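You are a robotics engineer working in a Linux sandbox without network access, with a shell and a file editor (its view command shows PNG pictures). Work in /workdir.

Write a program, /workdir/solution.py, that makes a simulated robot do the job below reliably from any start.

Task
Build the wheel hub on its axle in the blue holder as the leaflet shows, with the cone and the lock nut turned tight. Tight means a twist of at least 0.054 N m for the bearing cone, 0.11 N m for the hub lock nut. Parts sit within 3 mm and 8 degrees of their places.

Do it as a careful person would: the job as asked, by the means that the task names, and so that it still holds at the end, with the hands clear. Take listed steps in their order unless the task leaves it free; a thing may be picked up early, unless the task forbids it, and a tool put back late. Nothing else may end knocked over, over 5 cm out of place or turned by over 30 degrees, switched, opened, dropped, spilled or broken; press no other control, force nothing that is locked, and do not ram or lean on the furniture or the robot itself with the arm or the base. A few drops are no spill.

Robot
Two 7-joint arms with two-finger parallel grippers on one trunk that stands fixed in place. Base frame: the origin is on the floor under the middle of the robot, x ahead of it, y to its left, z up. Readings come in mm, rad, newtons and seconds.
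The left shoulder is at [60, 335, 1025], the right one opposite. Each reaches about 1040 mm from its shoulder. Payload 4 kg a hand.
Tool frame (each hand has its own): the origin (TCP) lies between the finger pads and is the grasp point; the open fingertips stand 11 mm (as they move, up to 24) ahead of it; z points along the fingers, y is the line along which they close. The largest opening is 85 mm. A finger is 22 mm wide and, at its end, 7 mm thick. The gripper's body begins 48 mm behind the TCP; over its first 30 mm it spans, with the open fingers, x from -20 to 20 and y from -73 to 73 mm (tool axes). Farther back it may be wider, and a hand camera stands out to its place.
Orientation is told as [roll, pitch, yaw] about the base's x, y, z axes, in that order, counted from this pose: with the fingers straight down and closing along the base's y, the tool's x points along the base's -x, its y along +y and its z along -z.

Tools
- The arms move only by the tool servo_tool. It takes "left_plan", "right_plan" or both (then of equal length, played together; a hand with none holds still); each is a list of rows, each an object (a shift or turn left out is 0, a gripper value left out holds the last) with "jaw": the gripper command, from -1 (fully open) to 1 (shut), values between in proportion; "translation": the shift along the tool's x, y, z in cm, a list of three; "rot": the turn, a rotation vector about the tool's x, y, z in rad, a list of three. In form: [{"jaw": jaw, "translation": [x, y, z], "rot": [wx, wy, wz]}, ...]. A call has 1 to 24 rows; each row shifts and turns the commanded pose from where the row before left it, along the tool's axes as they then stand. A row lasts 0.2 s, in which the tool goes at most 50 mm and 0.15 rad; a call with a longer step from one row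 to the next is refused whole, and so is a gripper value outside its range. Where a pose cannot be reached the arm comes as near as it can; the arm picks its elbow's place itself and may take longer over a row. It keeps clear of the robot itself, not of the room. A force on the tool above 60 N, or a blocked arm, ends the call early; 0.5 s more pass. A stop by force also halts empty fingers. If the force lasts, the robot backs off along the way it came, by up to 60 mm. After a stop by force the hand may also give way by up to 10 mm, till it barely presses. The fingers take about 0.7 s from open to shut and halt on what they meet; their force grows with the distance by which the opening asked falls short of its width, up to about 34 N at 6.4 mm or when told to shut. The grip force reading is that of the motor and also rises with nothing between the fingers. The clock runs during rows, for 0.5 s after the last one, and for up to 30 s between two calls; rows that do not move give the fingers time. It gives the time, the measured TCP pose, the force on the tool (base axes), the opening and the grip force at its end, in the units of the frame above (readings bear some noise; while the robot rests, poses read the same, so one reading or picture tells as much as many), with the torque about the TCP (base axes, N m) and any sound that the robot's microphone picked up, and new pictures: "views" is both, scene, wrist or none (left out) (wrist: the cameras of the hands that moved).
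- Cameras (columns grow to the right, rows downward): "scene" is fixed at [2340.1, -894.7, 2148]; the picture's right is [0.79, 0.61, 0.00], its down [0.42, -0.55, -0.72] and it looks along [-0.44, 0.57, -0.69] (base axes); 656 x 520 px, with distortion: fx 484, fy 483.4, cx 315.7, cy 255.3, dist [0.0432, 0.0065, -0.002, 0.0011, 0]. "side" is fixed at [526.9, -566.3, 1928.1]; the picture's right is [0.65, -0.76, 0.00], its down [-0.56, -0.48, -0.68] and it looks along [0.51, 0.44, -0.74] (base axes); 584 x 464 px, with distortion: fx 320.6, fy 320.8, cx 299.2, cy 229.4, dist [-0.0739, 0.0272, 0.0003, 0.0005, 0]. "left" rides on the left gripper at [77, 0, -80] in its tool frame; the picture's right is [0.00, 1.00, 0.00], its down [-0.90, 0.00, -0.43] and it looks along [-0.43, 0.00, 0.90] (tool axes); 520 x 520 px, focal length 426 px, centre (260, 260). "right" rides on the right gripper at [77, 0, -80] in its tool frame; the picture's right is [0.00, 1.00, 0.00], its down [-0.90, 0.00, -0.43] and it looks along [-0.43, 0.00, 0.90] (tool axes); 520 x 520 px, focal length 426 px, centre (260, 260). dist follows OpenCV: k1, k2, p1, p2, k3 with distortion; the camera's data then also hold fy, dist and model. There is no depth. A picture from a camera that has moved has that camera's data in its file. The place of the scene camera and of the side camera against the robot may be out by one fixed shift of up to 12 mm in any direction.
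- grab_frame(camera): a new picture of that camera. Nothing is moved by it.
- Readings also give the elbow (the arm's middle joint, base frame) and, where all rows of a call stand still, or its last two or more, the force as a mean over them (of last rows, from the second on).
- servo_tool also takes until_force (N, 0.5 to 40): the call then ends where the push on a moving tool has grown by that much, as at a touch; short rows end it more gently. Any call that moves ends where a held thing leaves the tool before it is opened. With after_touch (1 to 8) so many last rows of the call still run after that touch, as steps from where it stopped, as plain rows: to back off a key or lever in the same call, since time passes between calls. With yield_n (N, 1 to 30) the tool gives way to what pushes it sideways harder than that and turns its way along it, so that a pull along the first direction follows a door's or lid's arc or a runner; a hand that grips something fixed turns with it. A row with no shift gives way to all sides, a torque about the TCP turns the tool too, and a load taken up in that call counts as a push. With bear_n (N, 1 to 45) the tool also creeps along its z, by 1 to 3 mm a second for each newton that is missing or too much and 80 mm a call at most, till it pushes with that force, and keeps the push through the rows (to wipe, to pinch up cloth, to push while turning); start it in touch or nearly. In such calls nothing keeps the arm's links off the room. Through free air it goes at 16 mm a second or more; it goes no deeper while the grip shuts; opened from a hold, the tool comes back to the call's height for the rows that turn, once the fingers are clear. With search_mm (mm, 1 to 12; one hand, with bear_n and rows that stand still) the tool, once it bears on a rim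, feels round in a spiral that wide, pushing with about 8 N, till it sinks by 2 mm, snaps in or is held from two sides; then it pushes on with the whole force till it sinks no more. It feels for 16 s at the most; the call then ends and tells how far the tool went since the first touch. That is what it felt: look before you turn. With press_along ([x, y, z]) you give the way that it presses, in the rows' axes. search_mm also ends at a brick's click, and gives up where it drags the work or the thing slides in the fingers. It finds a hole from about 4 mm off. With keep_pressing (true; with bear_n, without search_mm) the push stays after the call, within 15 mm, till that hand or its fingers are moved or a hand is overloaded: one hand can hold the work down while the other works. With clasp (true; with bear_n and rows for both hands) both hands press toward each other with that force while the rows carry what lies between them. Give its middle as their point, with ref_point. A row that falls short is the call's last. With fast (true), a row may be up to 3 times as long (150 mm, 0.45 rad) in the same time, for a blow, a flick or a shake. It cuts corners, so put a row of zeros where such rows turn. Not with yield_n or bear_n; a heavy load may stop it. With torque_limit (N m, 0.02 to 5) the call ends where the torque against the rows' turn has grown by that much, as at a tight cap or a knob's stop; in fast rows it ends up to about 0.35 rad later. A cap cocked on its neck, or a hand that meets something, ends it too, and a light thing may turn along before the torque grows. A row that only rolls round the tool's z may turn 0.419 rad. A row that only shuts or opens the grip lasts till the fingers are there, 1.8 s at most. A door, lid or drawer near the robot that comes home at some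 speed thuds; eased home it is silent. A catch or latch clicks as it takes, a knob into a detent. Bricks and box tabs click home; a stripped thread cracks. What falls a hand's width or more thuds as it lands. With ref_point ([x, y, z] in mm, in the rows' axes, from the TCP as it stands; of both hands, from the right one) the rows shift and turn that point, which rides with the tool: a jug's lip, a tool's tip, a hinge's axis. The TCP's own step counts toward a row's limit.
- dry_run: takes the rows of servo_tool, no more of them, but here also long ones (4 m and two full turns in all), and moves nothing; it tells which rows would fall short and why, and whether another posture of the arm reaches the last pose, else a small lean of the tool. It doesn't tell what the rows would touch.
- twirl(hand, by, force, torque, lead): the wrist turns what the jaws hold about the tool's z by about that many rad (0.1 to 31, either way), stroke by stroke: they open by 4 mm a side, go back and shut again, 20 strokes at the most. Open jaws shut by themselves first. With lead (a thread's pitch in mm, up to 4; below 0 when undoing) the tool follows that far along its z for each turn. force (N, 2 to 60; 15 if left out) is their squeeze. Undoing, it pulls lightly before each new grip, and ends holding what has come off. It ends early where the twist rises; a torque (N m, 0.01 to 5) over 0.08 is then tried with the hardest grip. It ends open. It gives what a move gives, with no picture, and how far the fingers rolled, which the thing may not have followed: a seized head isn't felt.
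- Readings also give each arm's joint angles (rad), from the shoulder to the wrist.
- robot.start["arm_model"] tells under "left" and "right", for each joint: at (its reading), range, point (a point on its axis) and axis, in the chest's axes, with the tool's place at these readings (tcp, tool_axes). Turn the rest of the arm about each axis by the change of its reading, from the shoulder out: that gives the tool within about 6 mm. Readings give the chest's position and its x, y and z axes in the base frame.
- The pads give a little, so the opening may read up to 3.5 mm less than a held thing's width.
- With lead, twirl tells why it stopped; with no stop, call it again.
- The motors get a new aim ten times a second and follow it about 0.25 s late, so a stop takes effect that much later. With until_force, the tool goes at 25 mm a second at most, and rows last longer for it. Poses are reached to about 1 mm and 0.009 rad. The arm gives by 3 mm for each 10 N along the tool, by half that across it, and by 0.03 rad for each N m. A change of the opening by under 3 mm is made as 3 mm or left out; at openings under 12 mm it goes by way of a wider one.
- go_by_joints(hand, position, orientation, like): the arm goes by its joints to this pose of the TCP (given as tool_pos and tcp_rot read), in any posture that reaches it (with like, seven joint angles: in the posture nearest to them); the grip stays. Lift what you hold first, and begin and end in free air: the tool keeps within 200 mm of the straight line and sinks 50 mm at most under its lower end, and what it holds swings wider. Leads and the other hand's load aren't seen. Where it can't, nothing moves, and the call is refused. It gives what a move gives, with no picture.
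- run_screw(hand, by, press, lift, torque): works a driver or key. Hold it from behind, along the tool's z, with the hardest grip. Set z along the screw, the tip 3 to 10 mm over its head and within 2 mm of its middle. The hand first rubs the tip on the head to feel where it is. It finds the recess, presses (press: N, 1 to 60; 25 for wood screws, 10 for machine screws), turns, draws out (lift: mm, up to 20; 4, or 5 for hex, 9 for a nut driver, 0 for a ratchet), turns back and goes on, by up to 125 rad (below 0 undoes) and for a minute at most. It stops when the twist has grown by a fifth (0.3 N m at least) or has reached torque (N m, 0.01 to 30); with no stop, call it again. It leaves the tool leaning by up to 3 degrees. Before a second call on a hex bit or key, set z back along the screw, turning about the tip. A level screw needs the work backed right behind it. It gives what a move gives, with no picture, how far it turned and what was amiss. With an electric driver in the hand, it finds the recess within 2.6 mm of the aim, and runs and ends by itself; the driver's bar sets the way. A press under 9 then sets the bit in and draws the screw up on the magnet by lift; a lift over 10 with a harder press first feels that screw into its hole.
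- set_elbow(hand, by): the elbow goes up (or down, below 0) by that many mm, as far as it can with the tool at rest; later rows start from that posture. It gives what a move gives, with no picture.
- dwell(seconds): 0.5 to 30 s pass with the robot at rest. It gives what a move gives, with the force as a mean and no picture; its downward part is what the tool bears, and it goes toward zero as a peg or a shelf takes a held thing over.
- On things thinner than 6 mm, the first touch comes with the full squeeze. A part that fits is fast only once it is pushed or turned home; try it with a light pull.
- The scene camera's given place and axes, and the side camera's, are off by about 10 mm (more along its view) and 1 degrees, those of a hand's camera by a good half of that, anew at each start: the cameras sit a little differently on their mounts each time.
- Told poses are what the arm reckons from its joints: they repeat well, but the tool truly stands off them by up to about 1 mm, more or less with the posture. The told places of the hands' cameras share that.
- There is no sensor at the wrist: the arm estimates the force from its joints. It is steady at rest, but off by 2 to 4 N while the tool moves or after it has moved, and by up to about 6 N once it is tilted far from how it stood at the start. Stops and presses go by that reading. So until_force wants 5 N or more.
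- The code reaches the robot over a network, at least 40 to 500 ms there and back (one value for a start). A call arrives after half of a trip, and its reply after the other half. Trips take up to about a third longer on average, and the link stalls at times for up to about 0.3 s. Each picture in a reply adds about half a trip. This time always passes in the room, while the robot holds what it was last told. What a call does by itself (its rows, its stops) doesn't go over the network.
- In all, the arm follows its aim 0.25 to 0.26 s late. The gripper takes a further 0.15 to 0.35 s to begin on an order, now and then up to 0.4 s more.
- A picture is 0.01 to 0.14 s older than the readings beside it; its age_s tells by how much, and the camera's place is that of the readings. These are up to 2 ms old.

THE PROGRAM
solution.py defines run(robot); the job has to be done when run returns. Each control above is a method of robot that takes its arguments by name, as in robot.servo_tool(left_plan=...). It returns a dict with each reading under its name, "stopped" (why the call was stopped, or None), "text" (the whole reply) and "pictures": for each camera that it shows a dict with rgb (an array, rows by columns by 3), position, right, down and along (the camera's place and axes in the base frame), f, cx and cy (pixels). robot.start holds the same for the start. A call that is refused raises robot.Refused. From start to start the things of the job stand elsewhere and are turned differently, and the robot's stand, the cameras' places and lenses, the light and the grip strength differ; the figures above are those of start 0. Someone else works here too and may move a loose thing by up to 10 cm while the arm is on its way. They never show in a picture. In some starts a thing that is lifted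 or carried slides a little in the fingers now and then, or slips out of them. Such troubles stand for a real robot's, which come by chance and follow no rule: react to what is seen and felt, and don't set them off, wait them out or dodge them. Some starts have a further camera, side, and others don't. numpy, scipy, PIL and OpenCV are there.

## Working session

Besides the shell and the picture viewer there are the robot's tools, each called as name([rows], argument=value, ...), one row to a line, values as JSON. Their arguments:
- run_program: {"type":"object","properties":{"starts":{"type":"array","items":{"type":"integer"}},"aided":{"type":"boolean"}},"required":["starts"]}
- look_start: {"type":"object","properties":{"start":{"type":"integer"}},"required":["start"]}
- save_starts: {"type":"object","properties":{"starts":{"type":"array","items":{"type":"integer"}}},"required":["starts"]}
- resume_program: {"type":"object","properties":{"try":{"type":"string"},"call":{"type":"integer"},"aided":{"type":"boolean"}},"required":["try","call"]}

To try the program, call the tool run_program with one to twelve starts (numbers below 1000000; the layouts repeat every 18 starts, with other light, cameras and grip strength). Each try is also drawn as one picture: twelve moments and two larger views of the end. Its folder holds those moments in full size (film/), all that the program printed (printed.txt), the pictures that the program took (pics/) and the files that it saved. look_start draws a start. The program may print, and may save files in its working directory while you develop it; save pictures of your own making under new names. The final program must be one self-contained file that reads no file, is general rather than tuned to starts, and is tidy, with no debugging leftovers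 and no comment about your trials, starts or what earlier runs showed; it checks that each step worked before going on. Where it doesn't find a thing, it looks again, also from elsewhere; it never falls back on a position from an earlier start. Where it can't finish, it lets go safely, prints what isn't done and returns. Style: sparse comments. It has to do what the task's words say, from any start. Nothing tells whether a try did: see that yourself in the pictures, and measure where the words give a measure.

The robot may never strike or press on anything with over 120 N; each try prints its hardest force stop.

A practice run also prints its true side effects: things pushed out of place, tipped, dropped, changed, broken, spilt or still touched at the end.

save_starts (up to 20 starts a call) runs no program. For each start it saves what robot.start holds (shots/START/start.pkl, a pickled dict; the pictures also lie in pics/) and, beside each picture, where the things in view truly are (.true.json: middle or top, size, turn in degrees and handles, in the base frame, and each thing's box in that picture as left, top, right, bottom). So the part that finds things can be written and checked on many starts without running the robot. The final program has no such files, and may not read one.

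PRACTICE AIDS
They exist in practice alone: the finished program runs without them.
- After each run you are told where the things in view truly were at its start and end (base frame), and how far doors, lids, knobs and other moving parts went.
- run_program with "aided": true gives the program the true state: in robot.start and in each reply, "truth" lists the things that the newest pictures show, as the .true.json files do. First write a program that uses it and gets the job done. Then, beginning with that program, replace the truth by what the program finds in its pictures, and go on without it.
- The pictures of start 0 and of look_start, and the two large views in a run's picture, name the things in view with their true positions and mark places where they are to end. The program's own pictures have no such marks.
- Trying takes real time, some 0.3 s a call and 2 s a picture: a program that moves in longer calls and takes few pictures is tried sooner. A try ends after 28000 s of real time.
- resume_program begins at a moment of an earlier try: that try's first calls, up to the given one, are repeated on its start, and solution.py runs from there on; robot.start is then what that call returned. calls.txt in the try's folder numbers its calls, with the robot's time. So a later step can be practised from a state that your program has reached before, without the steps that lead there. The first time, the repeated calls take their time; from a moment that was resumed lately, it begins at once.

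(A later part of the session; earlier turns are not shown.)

run_program(starts=[5,14,100,101,102,103,105,107,108,110,112,114], aided=true)

```text
start 5: the simulator could not run this start; take another

start 14: the program ran to its end; ended at 1137 s after 420 calls; force stops 0; side effects: none; picture: runs/024_start14/film.png
truly, at the start (base frame, mm): hub axle middle [338.0, 460.0, 833.0], turned -31.0 degrees; dust ring middle [492.0, 359.0, 770.0], turned -69.0 degrees; ball cage middle [538.0, 376.0, 771.0], turned -69.0 degrees; hub shell middle [551.0, 601.0, 783.0], turned 5.0 degrees; ball cage middle [556.0, 330.0, 771.0], turned -69.0 degrees; dust ring middle [509.0, 312.0, 770.0], turned -69.0 degrees; brass spacer middle [527.0, 265.0, 770.0], turned -69.0 degrees; bearing cone middle [458.0, 455.0, 771.0], turned -171.0 degrees; hub lock nut middle [574.0, 283.0, 772.0], turned -69.0 degrees; axle block middle [338.0, 460.0, 764.0], turned -31.0 degrees; hub parts board middle [556.0, 330.0, 762.0], turned -69.0 degrees
truly, at the end (base frame, mm): hub axle middle [449.0, 491.0, 850.0], turned -50.0 degrees; dust ring middle [449.0, 491.0, 883.0], turned -127.0 degrees; hub shell middle [449.0, 491.0, 850.0], turned -69.0 degrees; brass spacer middle [449.0, 492.0, 897.0], turned -113.0 degrees; bearing cone middle [449.0, 491.0, 883.0], turned -136.0 degrees; hub lock nut middle [449.0, 491.0, 903.0], turned -57.0 degrees; axle block middle [338.0, 460.0, 764.0], turned -31.0 degrees; hub parts board middle [556.0, 329.0, 762.0], turned -69.0 degrees
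s spacer [408.0, 496.0, 947.0] -112.0 1 [945.0, 950.0]
[330 779s]    T hub parts board [556.0, 329.0, 762.0] -69.0 0 [750.0, 774.0]
[330 779s] hold brass spacer 0.774 0.0 [-2.25  0.12  0.1 ] 17.2
[333 786s] lower [-0.16 -0.32  0.11] 136.106 False
[334 790s] lower [1.01 0.29 4.81] 124.806 True
[335 795s] wiggle [  1.61   1.18 124.51] None
[340 804s]    T hub axle [450.0, 492.0, 850.0] -48.0 0 [777.0, 923.0]
[340 804s]    T ball cage [450.0, 492.0, 823.0] -32.0 0 [820.0, 827.0]
[340 804s]    T brass spacer [449.0, 492.0, 897.0] -109.0 0 [894.0, 899.0]
[340 804s]    T bearing cone [450.0, 492.0, 883.0] -133.0 0 [872.0, 894.0]
[342 806s] change 0.977
[342 806s] tip [  0.85   0.7  145.85] 0.621
[342 806s] seen brass spacer [ 0.37 -0.33 -1.85] 0.549
[347 816s] cand lock nut [575.26 281.47 767.99] 0.697 0.669 2
[347 816s] close lock nut [575.11 281.97 766.34] [575.41 281.62 767.29]
[347 816s] grip 2.449 -0.597 0.47
[354 830s] down [ 0.38 -0.63 -0.84] None
[358 839s]    T hub lock nut [409.0, 495.0, 945.0] -37.0 0 [940.0, 949.0]
[358 839s] hold lock nut 0.492 0.0 [-0.73 -0.61  2.5 ] 16.8
[364 850s] lower [-0.05  0.29  0.3 ] 136.296 False
[365 852s] lower [1.06 0.18 5.3 ] 130.796 True
[366 857s] wiggle [  2.62   0.65 130.69] None
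[371 866s]    T ball cage [449.0, 492.0, 876.0] -124.0 0 [873.0, 880.0]
[371 866s]    T hub lock nut [449.0, 492.0, 909.0] -37.0 0 [905.0, 913.0]
[372 868s] SHORT [-1.83  0.64 -3.54] -0.0 0.0 [ 1.16 -0.93  1.25  2.15  0.94  0.99 -0.14]
[373 868s] change 0.826
[373 868s] tip [  0.9    1.05 145.95] 0.561
[373 868s] seen lock nut [ 0.07 -0.27 -0.2 ] 0.373
[381 903s] twirl [-0.78  0.49 -1.  ] -3.141 29.7 None 6.283
[384 938s] twirl [ 0.22  1.19 -1.4 ] -3.149 29.7 None 6.283
[386 971s] twirl [-0.18  0.09 -1.5 ] -3.141 29.7 None 6.283
[392 1010s] twirl [-0.88  0.19 -1.9 ] -3.149 29.0 None 6.283
[396 1046s] twirl [-0.38  1.59 -0.6 ] -3.151 30.4 None 6.283
[402 1084s] twirl [0.22 0.79 0.5 ] -3.15 29.7 None 6.283
[408 1106s] twirl [-0.28 -0.21 -0.3 ] -2.814 26.4 the twist at the wrist rose to the torque asked for 0.489
[413 1123s] twirl [-0.28 -0.21 -0.1 ] -2.968 26.4 the twist at the wrist rose to the torque asked for 0.035
[417 1131s]    T bearing cone [449.0, 491.0, 883.0] -136.0 0 [872.0, 894.0]
[417 1131s]    T hub lock nut [449.0, 491.0, 903.0] -57.0 0 [899.0, 907.0]
[419 1134s] tip [  1.05   0.15 144.6 ] 0.522
[419 1134s] seen lock nut [-0.32  0.15  0.1 ] 0.374
The hub is built, with the cone and the lock nut tight.
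[420 1137s] END 2169.015

start 100: the program ran to its end; ended at 1060 s after 385 calls; force stops 0; side effects: none; picture: runs/024_start100/film.png
truly, at the start (base frame, mm): hub axle middle [644.0, 255.0, 833.0], turned -79.0 degrees; dust ring middle [676.0, -72.0, 770.0], turned -72.0 degrees; ball cage middle [724.0, -56.0, 771.0], turned -72.0 degrees; hub shell middle [565.0, 7.0, 783.0], turned 16.0 degrees; ball cage middle [740.0, -103.0, 771.0], turned -72.0 degrees; dust ring middle [692.0, -119.0, 770.0], turned -72.0 degrees; brass spacer middle [708.0, -166.0, 770.0], turned -72.0 degrees; bearing cone middle [604.0, -83.0, 761.0], turned 109.0 degrees; hub lock nut middle [755.0, -151.0, 772.0], turned -72.0 degrees; axle block middle [644.0, 255.0, 764.0], turned -79.0 degrees
truly, at the end (base frame, mm): hub axle middle [665.0, 80.0, 850.0], turned -95.0 degrees; dust ring middle [665.0, 80.0, 883.0], turned -72.0 degrees; hub shell middle [665.0, 80.0, 850.0], turned -12.0 degrees; brass spacer middle [665.0, 80.0, 897.0], turned -65.0 degrees; bearing cone middle [665.0, 80.0, 883.0], turned -31.0 degrees; hub lock nut middle [665.0, 80.0, 903.0], turned -66.0 degrees; axle block middle [644.0, 255.0, 764.0], turned -79.0 degrees; hub parts board middle [740.0, -103.0, 762.0], turned -72.0 degrees
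2 -2.56] 18.0
[315 735s] lower [ 0.95 -0.5  -0.44] 135.556 False
[316 740s] lower [0.07 0.48 0.66] 120.656 False
[321 748s]    T brass spacer [665.0, 80.0, 897.0] -65.0 0 [894.0, 899.0]
[323 751s] change 0.882
[323 751s] tip [  0.15  -0.35 143.8 ] 0.572
[323 751s] seen brass spacer [-0.15 -0.01  0.4 ] 0.512
[326 757s]    T dried mud crumb [978.0, -423.0, 753.0] 68.0 0 [750.0, 756.0]
[326 757s]    T dried mud crumb [957.0, -460.0, 753.0] -56.0 0 [750.0, 756.0]
[328 760s] cand lock nut [ 753.82 -151.02  768.51] 0.632 0.621 2
[328 760s] close lock nut [ 754.17 -151.17  769.31] [ 753.67 -150.87  769.06]
[328 760s] grip 0.241 -0.12 0.47
[331 767s] down [ 0.42 -0.06 -0.41] None
[335 775s]    T hub lock nut [630.0, 95.0, 947.0] -53.0 0 [943.0, 952.0]
[335 775s] hold lock nut 0.496 0.0 [ 1.24 -0.53  0.44] 16.8
[339 783s] lower [-0.17  0.2  -0.45] 135.55 False
[340 786s] lower [ 0.46 -0.22  3.25] 128.75 False
[345 794s]    T dust ring [664.0, 80.0, 883.0] -68.0 1 [880.0, 886.0]
[345 794s]    T ball cage [665.0, 80.0, 876.0] -68.0 0 [873.0, 880.0]
[345 794s]    T hub shell [665.0, 80.0, 850.0] -8.0 0 [816.0, 883.0]
[345 794s]    T ball cage [664.0, 80.0, 823.0] -71.0 0 [820.0, 827.0]
[345 794s]    T dust ring [664.0, 80.0, 816.0] -70.0 0 [814.0, 819.0]
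[345 794s]    T brass spacer [664.0, 80.0, 897.0] -64.0 0 [894.0, 899.0]
[345 794s]    T bearing cone [664.0, 80.0, 883.0] -31.0 0 [872.0, 894.0]
[345 794s]    T hub lock nut [664.0, 80.0, 909.0] -53.0 0 [905.0, 913.0]
[347 796s] change 0.62
[347 796s] tip [ -0.5  -0.3 144. ] 0.445
[347 796s] seen lock nut [ 0.14 -0.01 -2.15] 0.363
[355 842s] twirl [0.81 0.28 0.03] -0.008 26.4 None 6.283
[357 875s] twirl [ 1.11 -0.12 -0.87] -0.008 26.4 None 6.283
[360 909s] twirl [ 1.21 -0.72 -0.87] -0.004 26.4 None 6.283
[364 946s] twirl [ 1.11 -1.02  0.73] -0.003 26.4 None 6.283
[370 985s] twirl [ 0.11  0.28 -0.17] -0.002 26.4 None 6.283
[372 1017s] twirl [ 0.51 -0.22 -1.47] -2.528 26.4 the twist at the wrist rose to the torque asked for 5.533
[378 1047s] twirl [-0.19 -0.82 -0.27] 0.786 29.2 the twist at the wrist rose to the torque asked for 0.716
[382 1055s]    T dust ring [665.0, 80.0, 883.0] -72.0 0 [880.0, 886.0]
[382 1055s]    T ball cage [665.0, 80.0, 823.0] -76.0 0 [820.0, 827.0]
[382 1055s]    T hub lock nut [665.0, 80.0, 903.0] -66.0 0 [899.0, 907.0]
[384 1057s] tip [  0.3  -0.5 143.9] 0.452
[384 1057s] seen lock nut [-0.34  0.34 -0.2 ] 0.371
The hub is built, with the cone and the lock nut tight.
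[385 1060s] END 2185.401

start 101: the program ran to its end; ended at 1079 s after 398 calls; force stops 0; side effects: none; picture: runs/024_start101/film.png
truly, at the start (base frame, mm): hub axle middle [579.0, 256.0, 833.0], turned -111.0 degrees; dust ring middle [652.0, -71.0, 770.0], turned -97.0 degrees; ball cage middle [702.0, -77.0, 771.0], turned -97.0 degrees; hub shell middle [796.0, 141.0, 783.0], turned -31.0 degrees; ball cage middle [696.0, -127.0, 771.0], turned -97.0 degrees; dust ring middle [646.0, -121.0, 770.0], turned -97.0 degrees; brass spacer middle [640.0, -171.0, 770.0], turned -97.0 degrees; bearing cone middle [588.0, 35.0, 761.0], turned 14.0 degrees; hub lock nut middle [690.0, -177.0, 772.0], turned -97.0 degrees; axle block middle [579.0, 256.0, 764.0], turned -111.0 degrees; leaflet middle [700.0, 534.0, 883.0], turned -85.0 degrees
truly, at the end (base frame, mm): hub axle middle [666.0, 80.0, 850.0], turned -155.0 degrees; dust ring middle [665.0, 80.0, 883.0], turned -101.0 degrees; hub shell middle [666.0, 80.0, 850.0], turned -1.0 degrees; brass spacer middle [665.0, 80.0, 897.0], turned -79.0 degrees; bearing cone middle [666.0, 80.0, 883.0], turned -29.0 degrees; hub lock nut middle [666.0, 80.0, 903.0], turned -67.0 degrees; axle block middle [579.0, 256.0, 764.0], turned -111.0 degrees; hub parts board middle [696.0, -127.0, 762.0], turned -97.0 degrees
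23 2
[303 711s] close brass spacer [ 642.58 -169.37  766.99] [ 640.91 -170.22  768.04]
[303 711s] grip 0.0 -0.0 0.47
[306 719s] down [ 0.33 -0.05 -0.08] None
[310 727s]    T brass spacer [629.0, 94.0, 945.0] -79.0 0 [943.0, 948.0]
[310 727s] hold brass spacer 0.792 0.0 [-0.5   0.22 -1.65] 18.0
[316 739s] lower [-0.18  0.11  0.17] 136.17 False
[317 742s] lower [ 0.35 -0.3   1.88] 121.875 False
[322 750s]    T brass spacer [665.0, 80.0, 897.0] -77.0 0 [894.0, 899.0]
[324 753s] change 0.972
[324 753s] tip [  0.7  -0.7 144.6] 0.632
[324 753s] seen brass spacer [ 0.37  0.13 -2.  ] 0.563
[327 760s]    T dried mud crumb [953.0, -426.0, 753.0] 55.0 0 [750.0, 756.0]
[329 762s] cand lock nut [ 690.77 -176.57  767.64] 0.689 0.675 2
[329 762s] close lock nut [ 691.62 -176.22  767.59] [ 690.77 -176.42  768.04]
[329 762s] grip 1.005 -0.499 0.47
[336 775s] down [ 0.42 -0.2  -0.79] None
[340 784s]    T hub lock nut [628.0, 95.0, 948.0] -52.0 0 [944.0, 952.0]
[340 784s] hold lock nut 0.487 0.0 [-1.11  0.46 -0.35] 17.2
[343 791s] lower [-0.03  0.04 -0.16] 135.838 False
[344 794s] lower [-0.42  0.29  2.24] 127.738 False
[349 801s]    T hub axle [664.0, 80.0, 850.0] -153.0 0 [777.0, 923.0]
[349 801s]    T dust ring [664.0, 80.0, 883.0] -99.0 0 [880.0, 885.0]
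[349 801s]    T ball cage [664.0, 80.0, 876.0] -94.0 0 [873.0, 880.0]
[349 801s]    T ball cage [664.0, 80.0, 823.0] -73.0 0 [820.0, 827.0]
[349 801s]    T bearing cone [664.0, 80.0, 883.0] -27.0 0 [872.0, 894.0]
[349 801s]    T hub lock nut [664.0, 80.0, 909.0] -52.0 0 [905.0, 913.0]
[351 804s] change 0.921
[351 804s] tip [  0.5   -0.55 144.45] 0.57
[351 804s] seen lock nut [-0.14  0.13 -1.6 ] 0.382
[359 849s] twirl [ 0.    0.39 -1.65] 0.001 26.0 None 6.283
[365 888s] twirl [-0.6   0.99 -0.65] -0.001 26.0 None 6.283
[368 923s] twirl [0.1  1.19 0.05] -0.005 26.0 None 6.283
[374 963s] twirl [-0.3   1.09 -0.25] -0.008 26.0 None 6.283
[380 1003s] twirl [-0.5   0.59 -1.85] -0.008 26.0 None 6.283
[385 1040s] twirl [ 0.8   1.09 -0.35] -2.544 26.4 the twist at the wrist rose to the torque asked for 5.533
[391 1067s] twirl [ 0.4  -0.31 -0.35] 0.398 29.2 the twist at the wrist rose to the torque asked for 0.035
[395 1074s]    T bearing cone [666.0, 80.0, 883.0] -29.0 0 [872.0, 894.0]
[395 1074s]    T hub lock nut [666.0, 80.0, 903.0] -67.0 0 [899.0, 907.0]
[397 1077s] tip [  1.4   -0.55 144.9 ] 0.539
[397 1077s] seen lock nut [-0.11 -0.02 -0.5 ] 0.44
The hub is built, with the cone and the lock nut tight.
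[398 1079s] END 2147.856

start 102: the program ran to its end; ended at 1074 s after 356 calls; force stops 0; side effects: none; picture: runs/024_start102/film.png
truly, at the start (base frame, mm): hub axle middle [583.0, 278.0, 833.0], turned -93.0 degrees; dust ring middle [573.0, -74.0, 770.0], turned -89.0 degrees; ball cage middle [623.0, -73.0, 771.0], turned -89.0 degrees; hub shell middle [814.0, -62.0, 783.0], turned -94.0 degrees; ball cage middle [623.0, -123.0, 771.0], turned -89.0 degrees; dust ring middle [573.0, -124.0, 770.0], turned -89.0 degrees; brass spacer middle [574.0, -174.0, 770.0], turned -89.0 degrees; bearing cone middle [773.0, 30.0, 761.0], turned 170.0 degrees; hub lock nut middle [624.0, -173.0, 772.0], turned -89.0 degrees; axle block middle [583.0, 278.0, 764.0], turned -93.0 degrees; leaflet middle [743.0, 461.0, 883.0], turned -87.0 degrees; hub parts board middle [623.0, -123.0, 762.0], turned -89.0 degrees
truly, at the end (base frame, mm): hub axle middle [665.0, 80.0, 850.0], turned -93.0 degrees; dust ring middle [665.0, 80.0, 883.0], turned -43.0 degrees; hub shell middle [665.0, 80.0, 850.0], turned -95.0 degrees; brass spacer middle [665.0, 80.0, 897.0], turned -70.0 degrees; bearing cone middle [665.0, 80.0, 883.0], turned 168.0 degrees; hub lock nut middle [665.0, 80.0, 903.0], turned -60.0 degrees; axle block middle [583.0, 278.0, 764.0], turned -93.0 degrees; leaflet middle [743.0, 461.0, 883.0], turned -87.0 degrees; hub parts board middle [623.0, -123.0, 762.0], turned -89.0 degrees
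bearing cone [665.0, 80.0, 883.0] 167.0 0 [872.0, 894.0]
[264 695s] tip [  0.15   0.35 144.65] 0.596
[264 695s] seen bearing cone [ 0.35 -0.14 -2.4 ] 0.427
[269 706s] cand brass spacer [ 572.86 -172.91  766.99] 0.732 0.732 2
[269 706s] close brass spacer [ 573.56 -172.26  767.24] [ 572.56 -172.71  768.14]
[269 706s] grip 0.0 -0.0 0.47
[276 720s] down [ 0.32  0.16 -0.48] None
[280 729s]    T brass spacer [628.0, 95.0, 946.0] -67.0 1 [943.0, 948.0]
[280 729s] hold brass spacer 0.763 0.0 [ 0.52  0.   -3.35] 17.3
[286 741s] lower [ 0.22 -0.17  0.15] 136.149 False
[287 745s] lower [ 0.64 -0.02  0.25] 120.249 False
[292 753s]    T brass spacer [665.0, 81.0, 897.0] -68.0 0 [894.0, 899.0]
[294 756s] change 0.968
[294 756s] tip [  0.     0.15 144.1 ] 0.638
[294 756s] seen brass spacer [ 0.3  0.2 -1.4] 0.554
[299 766s] cand lock nut [ 622.64 -172.09  767.64] 0.71 0.698 2
[299 766s] close lock nut [ 623.14 -172.44  768.29] [ 622.64 -171.94  768.14]
[299 766s] grip 0.599 -0.297 0.47
[306 780s] down [ 0.62 -0.39 -0.68] None
[310 789s]    T hub lock nut [629.0, 94.0, 948.0] -53.0 0 [944.0, 952.0]
[310 789s] hold lock nut 0.455 0.0 [ 0.89 -0.21 -0.1 ] 16.8
[316 802s] lower [-0.14 -0.16  0.21] 136.206 False
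[317 804s] lower [ 0.15 -0.27  2.51] 128.006 False
[322 813s]    T ball cage [664.0, 80.0, 876.0] -102.0 0 [873.0, 880.0]
[322 813s]    T brass spacer [664.0, 80.0, 897.0] -70.0 0 [894.0, 899.0]
[322 813s]    T bearing cone [664.0, 80.0, 883.0] 167.0 0 [872.0, 894.0]
[322 813s]    T hub lock nut [664.0, 80.0, 909.0] -53.0 0 [905.0, 913.0]
[324 816s] change 0.754
[324 816s] tip [ -0.3   0.  144.4] 0.597
[324 816s] seen lock nut [-0.16  0.3  -1.4 ] 0.368
[329 858s] twirl [ 0.32 -0.06 -0.64] -0.004 25.9 None 6.283
[332 894s] twirl [-0.08 -1.16 -0.04] 0.002 25.9 None 6.283
[334 928s] twirl [ 0.32 -0.26 -0.84] -0.0 25.9 None 6.283
[339 966s] twirl [ 0.22 -0.16 -0.84] -0.002 25.9 None 6.283
[341 1001s] twirl [ 0.12  0.04 -0.94] -0.002 25.9 None 6.283
[343 1032s] twirl [ 0.42  0.44 -0.84] -2.37 26.4 the twist at the wrist rose to the torque asked for 5.411
[349 1061s] twirl [0.22 0.44 0.46] 0.542 29.1 the twist at the wrist rose to the torque asked for 0.035
[353 1068s]    T brass spacer [665.0, 80.0, 897.0] -70.0 0 [894.0, 899.0]
[353 1068s]    T hub lock nut [665.0, 80.0, 903.0] -60.0 0 [899.0, 907.0]
[355 1072s] tip [  0.3   0.5 145.2] 0.616
[355 1072s] seen lock nut [-0.14  0.01 -0.2 ] 0.402
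The hub is built, with the cone and the lock nut tight.
[356 1074s] END 2201.851

start 103: the simulator could not run this start; take another

start 105: the program ran to its end; ended at 1083 s after 397 calls; force stops 0; side effects: none; picture: runs/024_start105/film.png
truly, at the start (base frame, mm): hub axle middle [313.0, 515.0, 833.0], turned -47.0 degrees; dust ring middle [521.0, 319.0, 770.0], turned -44.0 degrees; ball cage middle [555.0, 355.0, 771.0], turned -44.0 degrees; hub shell middle [174.0, 562.0, 783.0], turned -6.0 degrees; ball cage middle [591.0, 320.0, 771.0], turned -44.0 degrees; dust ring middle [556.0, 284.0, 770.0], turned -44.0 degrees; brass spacer middle [592.0, 249.0, 770.0], turned -44.0 degrees; bearing cone middle [685.0, 487.0, 761.0], turned 64.0 degrees; hub lock nut middle [627.0, 285.0, 772.0], turned -44.0 degrees; axle block middle [313.0, 515.0, 764.0], turned -47.0 degrees; hub parts board middle [591.0, 320.0, 762.0], turned -44.0 degrees
truly, at the end (base frame, mm): hub axle middle [449.0, 491.0, 850.0], turned -48.0 degrees; dust ring middle [449.0, 491.0, 883.0], turned -103.0 degrees; hub shell middle [449.0, 492.0, 850.0], turned -166.0 degrees; brass spacer middle [449.0, 491.0, 897.0], turned -80.0 degrees; bearing cone middle [449.0, 491.0, 883.0], turned -7.0 degrees; hub lock nut middle [449.0, 491.0, 903.0], turned -119.0 degrees; axle block middle [313.0, 515.0, 764.0], turned -47.0 degrees; hub parts board middle [590.0, 321.0, 762.0], turned -44.0 degrees
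.14 -3.85] 17.6
[310 737s] lower [-0.02  0.16  0.34] 136.339 False
[311 741s] lower [-0.12  0.24  0.64] 120.639 False
[316 748s]    T brass spacer [449.0, 492.0, 897.0] -83.0 0 [894.0, 899.0]
[318 751s] change 0.89
[318 751s] tip [  0.7    0.85 143.9 ] 0.612
[318 751s] seen brass spacer [ 0.17  0.52 -0.8 ] 0.55
[323 761s] cand lock nut [624.99 286.22 768.4 ] 0.668 0.608 2
[323 761s] close lock nut [625.34 285.87 767.8 ] [624.99 286.22 768.05]
[323 761s] grip 1.775 0.88 0.47
[329 773s] down [-0.25  0.08  0.41] None
[333 782s]    T hub lock nut [409.0, 498.0, 949.0] -96.0 1 [944.0, 953.0]
[333 782s]    T hub parts board [590.0, 321.0, 762.0] -44.0 0 [750.0, 774.0]
[333 782s] hold lock nut 0.555 0.0 [ 0.06  0.5  -1.6 ] 16.8
[336 789s] lower [-0.07 -0.34 -0.7 ] 135.3 False
[337 792s] lower [-0.02 -0.73  0.82] 126.317 False
[342 800s]    T dust ring [449.0, 492.0, 883.0] -97.0 0 [880.0, 885.0]
[342 800s]    T ball cage [450.0, 492.0, 876.0] -114.0 0 [873.0, 880.0]
[342 800s]    T hub shell [450.0, 493.0, 850.0] -161.0 0 [817.0, 883.0]
[342 800s]    T dust ring [450.0, 492.0, 816.0] 32.0 0 [814.0, 819.0]
[342 800s]    T brass spacer [450.0, 492.0, 897.0] -83.0 0 [894.0, 899.0]
[342 800s]    T bearing cone [449.0, 492.0, 883.0] -8.0 0 [872.0, 894.0]
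[342 800s]    T hub lock nut [449.0, 492.0, 909.0] -96.0 0 [905.0, 913.0]
[344 802s] change 0.657
[344 802s] tip [  0.55   1.7  145.1 ] 0.504
[344 802s] seen lock nut [ 0.02 -0.45 -0.5 ] 0.384
[352 838s] twirl [ 0.58 -0.04 -0.45] -3.135 29.1 None 6.283
[357 875s] twirl [ 1.38 -1.64 -0.95] -3.144 29.1 None 6.283
[359 908s] twirl [ 1.58 -1.24 -1.45] -3.142 29.1 None 6.283
[365 947s] twirl [2.78 0.36 0.45] -3.151 29.1 None 6.283
[371 986s] twirl [ 0.58 -0.94 -0.65] -3.146 29.1 None 6.283
[377 1024s] twirl [ 0.78 -1.24 -0.95] -3.158 26.0 None 6.283
[383 1045s] twirl [ 0.38 -0.84  0.35] -2.812 26.0 the twist at the wrist rose to the torque asked for 0.489
[389 1064s] twirl [ 1.38 -0.74 -0.35] -2.998 26.0 the twist at the wrist rose to the torque asked for 0.035
[394 1077s]    T ball cage [449.0, 491.0, 876.0] -119.0 0 [873.0, 880.0]
[394 1077s]    T dust ring [449.0, 491.0, 816.0] 26.0 0 [814.0, 819.0]
[394 1077s]    T brass spacer [449.0, 491.0, 897.0] -80.0 0 [894.0, 899.0]
[394 1077s]    T hub lock nut [449.0, 491.0, 903.0] -119.0 0 [899.0, 907.0]
[396 1080s] tip [  0.    0.5 144.5] 0.478
[396 1080s] seen lock nut [ 0.15 -0.19 -1.35] 0.396
The hub is built, with the cone and the lock nut tight.
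[397 1083s] END 2211.862

start 107: the program ran to its end; ended at 1057 s after 352 calls; force stops 0; side effects: none; picture: runs/024_start107/film.png
truly, at the start (base frame, mm): hub axle middle [568.0, 137.0, 833.0], turned -115.0 degrees; dust ring middle [562.0, -55.0, 770.0], turned -91.0 degrees; ball cage middle [612.0, -56.0, 771.0], turned -91.0 degrees; hub shell middle [784.0, 45.0, 783.0], turned 37.0 degrees; ball cage middle [611.0, -106.0, 771.0], turned -91.0 degrees; dust ring middle [561.0, -105.0, 770.0], turned -91.0 degrees; brass spacer middle [560.0, -155.0, 770.0], turned -91.0 degrees; bearing cone middle [762.0, -112.0, 761.0], turned -131.0 degrees; hub lock nut middle [610.0, -156.0, 772.0], turned -91.0 degrees; axle block middle [568.0, 137.0, 764.0], turned -115.0 degrees; hub parts board middle [611.0, -106.0, 762.0], turned -91.0 degrees; leaflet middle [756.0, 439.0, 883.0], turned -91.0 degrees
truly, at the end (base frame, mm): hub axle middle [666.0, 80.0, 850.0], turned -94.0 degrees; dust ring middle [666.0, 80.0, 883.0], turned -105.0 degrees; hub shell middle [666.0, 80.0, 850.0], turned 30.0 degrees; brass spacer middle [666.0, 80.0, 897.0], turned -91.0 degrees; bearing cone middle [666.0, 80.0, 883.0], turned -127.0 degrees; hub lock nut middle [666.0, 80.0, 903.0], turned -67.0 degrees; axle block middle [567.0, 137.0, 764.0], turned -115.0 degrees; leaflet middle [756.0, 439.0, 883.0], turned -91.0 degrees; hub parts board middle [611.0, -107.0, 762.0], turned -91.0 degrees

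[265 690s] close brass spacer [ 560.01 -155.65  768.15] [ 560.31 -156.65  768.25]
[265 690s] grip 0.524 0.26 0.47
[272 704s] down [ 0.39  0.01 -0.49] None
[276 713s]    T brass spacer [627.0, 94.0, 946.0] -84.0 0 [943.0, 949.0]
[276 713s] hold brass spacer 0.733 0.0 [-1.78  0.21 -3.89] 17.9
[279 720s] lower [ 0.87 -0.6   0.02] 136.021 False
[280 724s] lower [-0.16  0.28 -0.28] 119.717 False
[285 733s]    T brass spacer [665.0, 80.0, 897.0] -100.0 0 [894.0, 899.0]
[287 736s] change 0.972
[287 736s] tip [  0.35   0.15 144.05] 0.618
[287 736s] seen brass spacer [ 0.51  0.   -1.8 ] 0.552
[292 746s] cand lock nut [ 610.44 -157.83  767.85] 0.716 0.71 2
[292 746s] close lock nut [ 610.24 -157.48  767.6 ] [ 610.44 -157.83  768.25]
[292 746s] grip 0.666 -0.33 0.47
[297 757s] down [-0.03  0.01 -0.1 ] None
[301 766s]    T hub lock nut [628.0, 94.0, 947.0] -53.0 0 [943.0, 951.0]
[301 766s] hold lock nut 0.449 0.0 [-0.83  0.35  0.41] 16.6
[307 778s] lower [ 0.31  0.4  -0.67] 135.325 False
[308 781s] lower [ 0.8  -0.53  3.3 ] 128.8 False
[313 790s]    T hub lock nut [665.0, 80.0, 909.0] -53.0 0 [905.0, 913.0]
[315 793s] change 0.837
[315 793s] tip [  0.7  -0.3 144.7] 0.529
[315 793s] seen lock nut [-0.28  0.14 -0.85] 0.368
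[323 838s] twirl [ 0.01  1.44 -1.16] -0.008 25.6 None 6.283
[327 876s] twirl [ 0.31  0.84 -0.46] -0.006 25.9 None 6.283
[330 911s] twirl [-0.19  1.74 -1.46] -0.011 25.9 None 6.283
[334 948s] twirl [-0.09  0.34 -1.86] -0.013 25.9 None 6.283
[337 983s] twirl [-0.19  1.44 -0.96] -0.016 25.9 None 6.283
[343 1022s] twirl [ 1.31  1.24 -0.56] -2.578 25.9 the twist at the wrist rose to the torque asked for 5.533
[345 1045s] twirl [-0.59  0.04 -0.56] 0.394 29.1 the twist at the wrist rose to the torque asked for 0.035
[349 1051s]    T hub axle [666.0, 80.0, 850.0] -94.0 0 [777.0, 923.0]
[349 1051s]    T dust ring [666.0, 80.0, 883.0] -105.0 0 [880.0, 885.0]
[349 1051s]    T ball cage [666.0, 80.0, 876.0] -98.0 0 [873.0, 880.0]
[349 1051s]    T hub shell [666.0, 80.0, 850.0] 30.0 0 [817.0, 883.0]
[349 1051s]    T ball cage [666.0, 80.0, 823.0] -74.0 0 [820.0, 827.0]
[349 1051s]    T brass spacer [666.0, 80.0, 897.0] -91.0 0 [894.0, 899.0]
[349 1051s]    T bearing cone [666.0, 80.0, 883.0] -127.0 0 [872.0, 894.0]
[349 1051s]    T hub lock nut [666.0, 80.0, 903.0] -67.0 0 [899.0, 907.0]
[351 1054s] tip [  1.5   -0.15 144.95] 0.518
[351 1054s] seen lock nut [-0.11 -0.   -0.9 ] 0.392
The hub is built, with the cone and the lock nut tight.
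[352 1057s] END 2153.039

start 108: the program ran to its end; ended at 1035 s after 340 calls; force stops 0; side effects: none; picture: runs/024_start108/film.png
truly, at the start (base frame, mm): hub axle middle [568.0, 239.0, 833.0], turned -70.0 degrees; dust ring middle [590.0, -45.0, 770.0], turned -99.0 degrees; ball cage middle [639.0, -52.0, 771.0], turned -99.0 degrees; hub shell middle [781.0, 88.0, 783.0], turned 153.0 degrees; ball cage middle [632.0, -102.0, 771.0], turned -99.0 degrees; dust ring middle [582.0, -94.0, 770.0], turned -99.0 degrees; brass spacer middle [575.0, -144.0, 770.0], turned -99.0 degrees; bearing cone middle [711.0, -57.0, 771.0], turned -50.0 degrees; hub lock nut middle [624.0, -151.0, 772.0], turned -99.0 degrees; hub parts board middle [632.0, -102.0, 762.0], turned -99.0 degrees; axle block middle [568.0, 239.0, 764.0], turned -70.0 degrees; hand brush middle [750.0, -350.0, 789.0], turned 5.0 degrees
truly, at the end (base frame, mm): hub axle middle [666.0, 80.0, 850.0], turned -95.0 degrees; dust ring middle [665.0, 80.0, 883.0], turned -110.0 degrees; hub shell middle [665.0, 80.0, 850.0], turned 160.0 degrees; brass spacer middle [666.0, 80.0, 897.0], turned -104.0 degrees; bearing cone middle [666.0, 80.0, 883.0], turned -43.0 degrees; hub lock nut middle [666.0, 80.0, 903.0], turned -82.0 degrees; axle block middle [568.0, 239.0, 764.0], turned -70.0 degrees; hub parts board middle [632.0, -101.0, 762.0], turned -99.0 degrees; leaflet middle [682.0, 528.0, 883.0], turned -78.0 degrees
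 [ 0.88  0.01 -1.7 ] 0.421
[261 670s] cand brass spacer [ 575.54 -141.42  766.54] 0.663 0.663 2
[261 670s] close brass spacer [ 575.34 -141.72  769.34] [ 574.99 -141.42  769.34]
[261 670s] grip 0.524 0.26 0.47
[267 682s] down [-0.21  0.23  0.52] None
[271 691s]    T brass spacer [629.0, 96.0, 946.0] -95.0 0 [943.0, 948.0]
[271 691s] hold brass spacer 0.773 0.0 [-0.67  0.29 -4.2 ] 17.6
[275 700s] lower [ 0.46 -0.22  0.1 ] 136.1 False
[276 704s] lower [-0.54  0.61 -0.4 ] 119.6 False
[281 712s]    T brass spacer [666.0, 80.0, 897.0] -101.0 0 [894.0, 899.0]
[283 715s] change 0.889
[283 715s] tip [  1.35   0.2  143.95] 0.629
[283 715s] seen brass spacer [ 0.89  0.31 -2.15] 0.544
[288 725s] cand lock nut [ 625.02 -149.38  768.04] 0.666 0.638 2
[288 725s] close lock nut [ 624.37 -150.08  768.74] [ 624.67 -149.23  769.34]
[288 725s] grip 1.011 -0.502 0.47
[292 734s] down [ 0.16  0.05 -0.68] None
[296 743s]    T hub lock nut [629.0, 96.0, 945.0] -53.0 0 [941.0, 949.0]
[296 743s] hold lock nut 0.501 0.0 [-0.64  0.28 -1.65] 16.8
[299 751s] lower [-0.15 -0.16  0.66] 136.66 False
[300 754s] lower [-0.76 -0.1   1.47] 126.97 False
[305 762s]    T dust ring [666.0, 80.0, 883.0] -107.0 0 [880.0, 885.0]
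[305 762s]    T ball cage [666.0, 80.0, 876.0] -96.0 0 [873.0, 880.0]
[305 762s]    T hub shell [665.0, 80.0, 850.0] 164.0 0 [817.0, 883.0]
[305 762s]    T ball cage [666.0, 80.0, 823.0] -75.0 0 [820.0, 827.0]
[305 762s]    T hub lock nut [666.0, 80.0, 909.0] -53.0 0 [905.0, 913.0]
[307 765s] change 0.63
[307 765s] tip [  1.85   0.2  143.7 ] 0.514
[307 765s] seen lock nut [-0.1   0.21 -1.6 ] 0.378
[312 807s] twirl [-0.84 -0.19 -0.84] -0.001 25.9 None 6.283
[315 842s] twirl [-0.44  0.31 -1.24] 0.006 25.9 None 6.283
[321 882s] twirl [-1.34 -0.49 -1.14] 0.004 25.9 None 6.283
[324 918s] twirl [-1.04 -0.69 -0.54] 0.006 25.9 None 6.283
[327 953s] twirl [-0.04 -0.59 -1.94] 0.011 25.9 None 6.283
[329 994s] twirl [-0.14 -0.79 -0.94] 0.016 25.9 None 6.283
[331 1009s] twirl [-0.14 -0.19 -0.24] -0.385 25.9 the twist at the wrist rose to the torque asked for 0.314
[333 1022s] twirl [-0.04 -0.09 -0.14] -0.536 25.9 the twist at the wrist rose to the torque asked for 0.035
[337 1029s]    T dust ring [666.0, 80.0, 816.0] -78.0 0 [814.0, 819.0]
[337 1029s]    T hub lock nut [666.0, 80.0, 903.0] -82.0 0 [899.0, 907.0]
[339 1032s] tip [  1.85   0.15 144.85] 0.541
[339 1032s] seen lock nut [ 0.05  0.15 -0.7 ] 0.389
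The hub is built, with the cone and the lock nut tight.
[340 1035s] END 2112.656

start 110: the program ran to its end; ended at 1137 s after 375 calls; force stops 0; side effects: none; picture: runs/024_start110/film.png
truly, at the start (base frame, mm): hub axle middle [598.0, 262.0, 833.0], turned -124.0 degrees; dust ring middle [633.0, -34.0, 770.0], turned -88.0 degrees; ball cage middle [683.0, -33.0, 771.0], turned -88.0 degrees; hub shell middle [769.0, 193.0, 783.0], turned 165.0 degrees; ball cage middle [684.0, -83.0, 771.0], turned -88.0 degrees; dust ring middle [634.0, -84.0, 770.0], turned -88.0 degrees; brass spacer middle [636.0, -134.0, 770.0], turned -88.0 degrees; bearing cone middle [681.0, 254.0, 761.0], turned 157.0 degrees; hub lock nut middle [686.0, -133.0, 772.0], turned -88.0 degrees; hub parts board middle [684.0, -83.0, 762.0], turned -88.0 degrees; hand brush middle [750.0, -300.0, 789.0], turned 5.0 degrees; axle block middle [598.0, 262.0, 764.0], turned -124.0 degrees
truly, at the end (base frame, mm): hub axle middle [665.0, 130.0, 850.0], turned -154.0 degrees; dust ring middle [665.0, 130.0, 883.0], turned -104.0 degrees; hub shell middle [665.0, 129.0, 850.0], turned 144.0 degrees; brass spacer middle [665.0, 130.0, 897.0], turned -70.0 degrees; bearing cone middle [665.0, 130.0, 883.0], turned 100.0 degrees; hub lock nut middle [665.0, 130.0, 903.0], turned -59.0 degrees; axle block middle [598.0, 262.0, 764.0], turned -124.0 degrees; hub parts board middle [683.0, -84.0, 762.0], turned -88.0 degrees
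, 949.0]
[294 768s]    T hub parts board [683.0, -84.0, 762.0] -88.0 0 [750.0, 774.0]
[294 768s] hold brass spacer 0.792 0.0 [ 0.26 -1.21 -1.5 ] 17.1
[300 780s] lower [0.06 0.4  0.61] 136.606 False
[301 784s] lower [1.01 0.29 1.62] 121.618 False
[306 793s]    T ball cage [665.0, 129.0, 876.0] -63.0 0 [873.0, 880.0]
[306 793s]    T brass spacer [665.0, 130.0, 897.0] -65.0 0 [894.0, 899.0]
[308 796s] change 0.926
[308 796s] tip [  0.85   0.15 144.35] 0.591
[308 796s] seen brass spacer [ 0.02 -0.35 -1.3 ] 0.542
[311 804s]    T dried mud crumb [953.0, -376.0, 753.0] 55.0 0 [750.0, 756.0]
[313 808s] cand lock nut [ 684.09 -135.34  768.03] 0.67 0.664 2
[313 808s] close lock nut [ 683.94 -134.84  769.08] [ 683.94 -135.34  768.33]
[313 808s] grip 0.775 -0.385 0.47
[318 819s] down [-0.29  0.51 -0.28] None
[322 829s]    T hub lock nut [626.0, 143.0, 948.0] -49.0 1 [944.0, 952.0]
[322 829s] hold lock nut 0.475 0.0 [-0.37 -0.02  3.45] 16.8
[326 839s] lower [ 0.27  0.32 -0.64] 135.356 False
[327 842s] lower [1.09 0.12 5.06] 130.562 False
[328 847s] wiggle [  2.4    0.1  130.59] None
[330 851s] SHORT [-1.4  0.6 -5.3] -0.002 -0.007 [ 0.29  0.54 -0.05  1.53  0.04  0.61 -0.02]
[333 856s]    T dust ring [664.0, 129.0, 883.0] -95.0 0 [880.0, 886.0]
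[333 856s]    T ball cage [664.0, 130.0, 823.0] -65.0 0 [820.0, 827.0]
[333 856s]    T brass spacer [664.0, 130.0, 897.0] -64.0 0 [894.0, 899.0]
[333 856s]    T bearing cone [664.0, 130.0, 883.0] 102.0 0 [872.0, 894.0]
[333 856s]    T hub lock nut [664.0, 130.0, 909.0] -49.0 0 [905.0, 913.0]
[335 860s] change 0.867
[335 860s] tip [  0.65  -0.5  145.7 ] 0.499
[335 860s] seen lock nut [-0.48  0.19 -1.1 ] 0.371
[343 907s] twirl [ 0.95  0.81 -0.84] -0.003 26.0 None 6.283
[349 948s] twirl [ 1.65  0.01 -1.24] -0.003 26.0 None 6.283
[355 989s] twirl [ 1.55  0.51 -1.44] -0.006 26.0 None 6.283
[361 1030s] twirl [ 2.35  0.21 -0.84] -0.01 26.3 None 6.283
[364 1066s] twirl [ 0.35  0.51 -0.44] -0.013 26.3 None 6.283
[366 1098s] twirl [ 0.85  1.11 -0.74] -2.549 26.3 the twist at the wrist rose to the torque asked for 5.533
[368 1123s] twirl [ 0.25 -0.09 -0.14] -0.202 30.5 the twist at the wrist rose to the torque asked for 0.646
[372 1130s]    T hub shell [665.0, 129.0, 850.0] 144.0 0 [817.0, 883.0]
[372 1130s]    T hub lock nut [665.0, 130.0, 903.0] -59.0 0 [899.0, 907.0]
[374 1134s] tip [  1.2   -0.45 145.4 ] 0.48
[374 1134s] seen lock nut [0.03 0.34 0.25] 0.445
The hub is built, with the cone and the lock nut tight.
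[375 1137s] END 2287.484

start 112: the program ran to its end; ended at 1084 s after 355 calls; force stops 0; side effects: none; picture: runs/024_start112/film.png
truly, at the start (base frame, mm): hub axle middle [646.0, 279.0, 833.0], turned -125.0 degrees; dust ring middle [589.0, -28.0, 770.0], turned -78.0 degrees; ball cage middle [638.0, -18.0, 771.0], turned -78.0 degrees; hub shell middle [560.0, 166.0, 783.0], turned -10.0 degrees; ball cage middle [648.0, -67.0, 771.0], turned -78.0 degrees; dust ring middle [599.0, -77.0, 770.0], turned -78.0 degrees; brass spacer middle [610.0, -126.0, 770.0], turned -78.0 degrees; bearing cone middle [591.0, 82.0, 761.0], turned -148.0 degrees; hub lock nut middle [658.0, -116.0, 772.0], turned -78.0 degrees; axle block middle [646.0, 279.0, 764.0], turned -125.0 degrees; hub parts board middle [648.0, -67.0, 762.0], turned -78.0 degrees
truly, at the end (base frame, mm): hub axle middle [665.0, 130.0, 850.0], turned -155.0 degrees; dust ring middle [665.0, 130.0, 883.0], turned -101.0 degrees; hub shell middle [664.0, 130.0, 850.0], turned -54.0 degrees; brass spacer middle [664.0, 130.0, 897.0], turned -57.0 degrees; bearing cone middle [665.0, 130.0, 883.0], turned 176.0 degrees; hub lock nut middle [665.0, 130.0, 903.0], turned -63.0 degrees; axle block middle [645.0, 279.0, 764.0], turned -125.0 degrees; hub parts board middle [647.0, -68.0, 762.0], turned -78.0 degrees
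0]
[258 688s]    T bearing cone [664.0, 130.0, 883.0] 177.0 0 [872.0, 894.0]
[260 692s] tip [ -0.5   0.2 144. ] 0.464
[260 692s] seen bearing cone [ 0.29 -0.64 -2.6 ] 0.394
[265 702s] cand brass spacer [ 608.3  -127.48  766.38] 0.657 0.657 2
[265 702s] close brass spacer [ 608.65 -127.63  765.73] [ 608.1  -127.33  767.78]
[265 702s] grip 0.0 -0.0 0.47
[272 716s] down [-0.41 -0.38 -0.42] None
[276 726s]    T brass spacer [625.0, 142.0, 946.0] -58.0 1 [944.0, 949.0]
[276 726s]    T hub parts board [647.0, -68.0, 762.0] -78.0 0 [750.0, 774.0]
[276 726s] hold brass spacer 0.731 0.0 [-0.61 -0.69 -2.25] 17.6
[280 735s] lower [0.2  0.11 0.74] 136.74 False
[281 739s] lower [0.45 0.18 0.74] 120.745 False
[286 748s]    T brass spacer [664.0, 130.0, 897.0] -59.0 0 [894.0, 899.0]
[288 751s] change 0.841
[288 751s] tip [ -0.15  -0.35 143.05] 0.625
[288 751s] seen brass spacer [ 0.15 -0.31 -0.7 ] 0.519
[293 761s] cand lock nut [ 657.02 -117.73  767.88] 0.686 0.663 2
[293 761s] close lock nut [ 657.52 -117.18  767.68] [ 657.02 -117.73  767.78]
[293 761s] grip 0.407 -0.202 0.47
[300 775s] down [-0.53  0.31 -0.63] None
[304 784s]    T hub lock nut [626.0, 142.0, 948.0] -49.0 0 [944.0, 952.0]
[304 784s] hold lock nut 0.457 0.0 [-0.03 -0.52  2.8 ] 16.9
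[308 793s] lower [ 0.42 -0.03  0.51] 136.513 False
[309 796s] lower [1.36 0.01 5.53] 131.032 False
[310 802s] wiggle [  1.36  -0.41 130.94] None
[315 810s]    T hub lock nut [664.0, 130.0, 909.0] -49.0 0 [905.0, 913.0]
[317 813s] change 0.7
[317 813s] tip [ -0.2   0.  144. ] 0.495
[317 813s] seen lock nut [ 0.14 -0.5  -1.4 ] 0.376
[325 860s] twirl [ 1.14 -0.57 -0.79] -0.001 25.9 None 6.283
[328 896s] twirl [ 1.54 -0.07 -0.99] -0.007 25.9 None 6.283
[330 930s] twirl [ 1.54  0.73 -0.89] -0.005 25.9 None 6.283
[336 971s] twirl [ 0.94  1.23 -1.49] -0.012 25.9 None 6.283
[342 1011s] twirl [ 1.14  1.13 -0.69] -0.007 25.9 None 6.283
[346 1047s] twirl [ 2.04  0.73 -1.09] -2.554 26.3 the twist at the wrist rose to the torque asked for 5.533
[348 1070s] twirl [ 0.04  0.23 -0.49] 0.42 29.2 the twist at the wrist rose to the torque asked for 0.035
[352 1078s]    T dust ring [665.0, 130.0, 883.0] -101.0 0 [880.0, 885.0]
[352 1078s]    T bearing cone [665.0, 130.0, 883.0] 176.0 0 [872.0, 894.0]
[352 1078s]    T hub lock nut [665.0, 130.0, 903.0] -63.0 0 [899.0, 907.0]
[354 1081s] tip [  0.3  -0.3 144.6] 0.508
[354 1081s] seen lock nut [-0.14 -0.16 -0.55] 0.452
The hub is built, with the cone and the lock nut tight.
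[355 1084s] END 2175.061

start 114: the program ran to its end; ended at 628 s after 313 calls; force stops 0; side effects: none; picture: runs/024_start114/film.png
truly, at the start (base frame, mm): hub axle middle [572.0, 273.0, 833.0], turned -75.0 degrees; dust ring middle [660.0, -66.0, 770.0], turned -112.0 degrees; hub shell middle [724.0, 241.0, 783.0], turned -16.0 degrees; ball cage middle [688.0, -131.0, 771.0], turned -112.0 degrees; dust ring middle [642.0, -112.0, 770.0], turned -112.0 degrees; brass spacer middle [623.0, -159.0, 770.0], turned -112.0 degrees; bearing cone middle [573.0, 146.0, 761.0], turned -121.0 degrees; hub lock nut middle [670.0, -177.0, 772.0], turned -112.0 degrees; axle block middle [572.0, 273.0, 764.0], turned -75.0 degrees; hub parts board middle [688.0, -131.0, 762.0], turned -112.0 degrees; hand brush middle [750.0, -350.0, 789.0], turned 5.0 degrees
truly, at the end (base frame, mm): hub axle middle [665.0, 80.0, 850.0], turned -90.0 degrees; hub shell middle [666.0, 82.0, 850.0], turned -45.0 degrees; dust ring middle [603.0, -83.0, 752.0], turned -98.0 degrees; brass spacer middle [623.0, -159.0, 770.0], turned -112.0 degrees; hub lock nut middle [670.0, -177.0, 772.0], turned -112.0 degrees; hub parts board middle [688.0, -131.0, 762.0], turned -112.0 degrees; hand brush middle [750.0, -350.0, 789.0], turned 5.0 degrees; axle block middle [572.0, 274.0, 764.0], turned -75.0 degrees
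got
[237 472s] missed 45.8
[241 483s] SHORT [-5.59  3.76 -5.31] -0.208 0.0 [ 0.65  1.39  0.14  0.03 -0.14  1.72 -1.34]
[244 486s] cand dust ring [606.31 -90.12 754.98] 0.478 0.446 2
[244 486s] close dust ring [606.46 -88.59 749.73] [607.01 -88.07 759.73]
[244 486s] grip 33.12 1.56 0.0
[248 495s] down [ 1.69 -1.63  5.97] None
[248 495s] missed 46.5
[250 498s] SHORT [-1.61  1.17 -5.93] 0.002 0.002 [ 0.69  1.16  0.16  0.68 -0.15  1.32 -1.5 ]
[255 510s] SHORT [-8.58  6.53 -0.81] -0.001 -0.002 [ 0.65  1.38 -0.4   0.03  0.4   1.73  1.56]
[256 510s] cand dust ring [606.36 -90.27 754.48] 0.557 0.557 2
[256 510s] close dust ring [607.01 -88.07 759.73] [607.56 -88.42 749.73]
[256 510s] grip 34.006 -1.56 0.0
[263 524s] down [ 1.14 -0.48 16.37] stopped in row 7 (left hand): the force on the tool changed by as much as was asked; the commanded pose now lies on the row's line, as far along as the tool got
[263 524s] missed 45.8
[271 540s] cand dust ring [606.71 -90.04 754.08] 0.538 0.538 2
[271 540s] close dust ring [607.56 -88.42 749.73] [607.36 -91.39 749.73]
[271 540s] grip 35.566 2.34 0.0
[275 550s] down [ 2.84 -0.01  7.17] None
[275 550s] missed 47.2
[277 553s] SHORT [-2.46  0.69 -6.83] -0.002 0.004 [ 0.68  1.18  0.11  0.68 -0.11  1.3  -2.29]
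[283 568s] cand dust ring [606.24 -90.04 754.98] 0.561 0.561 2
[283 568s] close dust ring [607.36 -91.39 749.73] [604.19 -89.89 759.73]
[283 568s] grip 34.68 -2.34 0.0
[288 578s] down [0.21 0.19 0.77] None
[289 580s] missed 0.0
[294 591s]    T dust ring [603.0, -83.0, 752.0] -98.0 0 [750.0, 755.0]
[296 594s] cand dust ring [604.04 -81.94 750.13] 0.638 0.636 2
[296 594s] close dust ring [604.19 -89.89 759.73] [603.69 -81.79 749.73]
[296 594s] grip 55.886 -0.0 0.0
[300 603s] down [-0.09  0.09  8.27] stopped in row 9 (left hand): the force on the tool changed by as much as was asked; the commanded pose now lies on the row's line, as far along as the tool got
[300 603s] missed 45.5
[307 614s] cand dust ring [603.49 -82.29 748.93] 0.659 0.659 2
[307 614s] close dust ring [603.69 -81.79 749.73] [603.84 -82.14 749.73]
[307 614s] grip 57.446 0.78 0.0
[310 622s] down [ 0.36 -3.66  6.97] None
[310 622s] missed 47.2
[312 625s] SHORT [-0.54  3.14 -7.03] -0.0 -0.003 [ 0.57  1.16 -0.24  0.73  0.23  1.28 -0.86]
Stopped: the dust ring could not be found or picked up. Not done: dust ring, bearing cone, brass spacer, lock nut.
[313 628s] SHORT [ -0.2   -0.5  -68.73] 0.006 0.001 [ 0.64  1.18 -0.24  0.02  0.24  1.94 -0.77]
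[313 628s] END 1247.956
```

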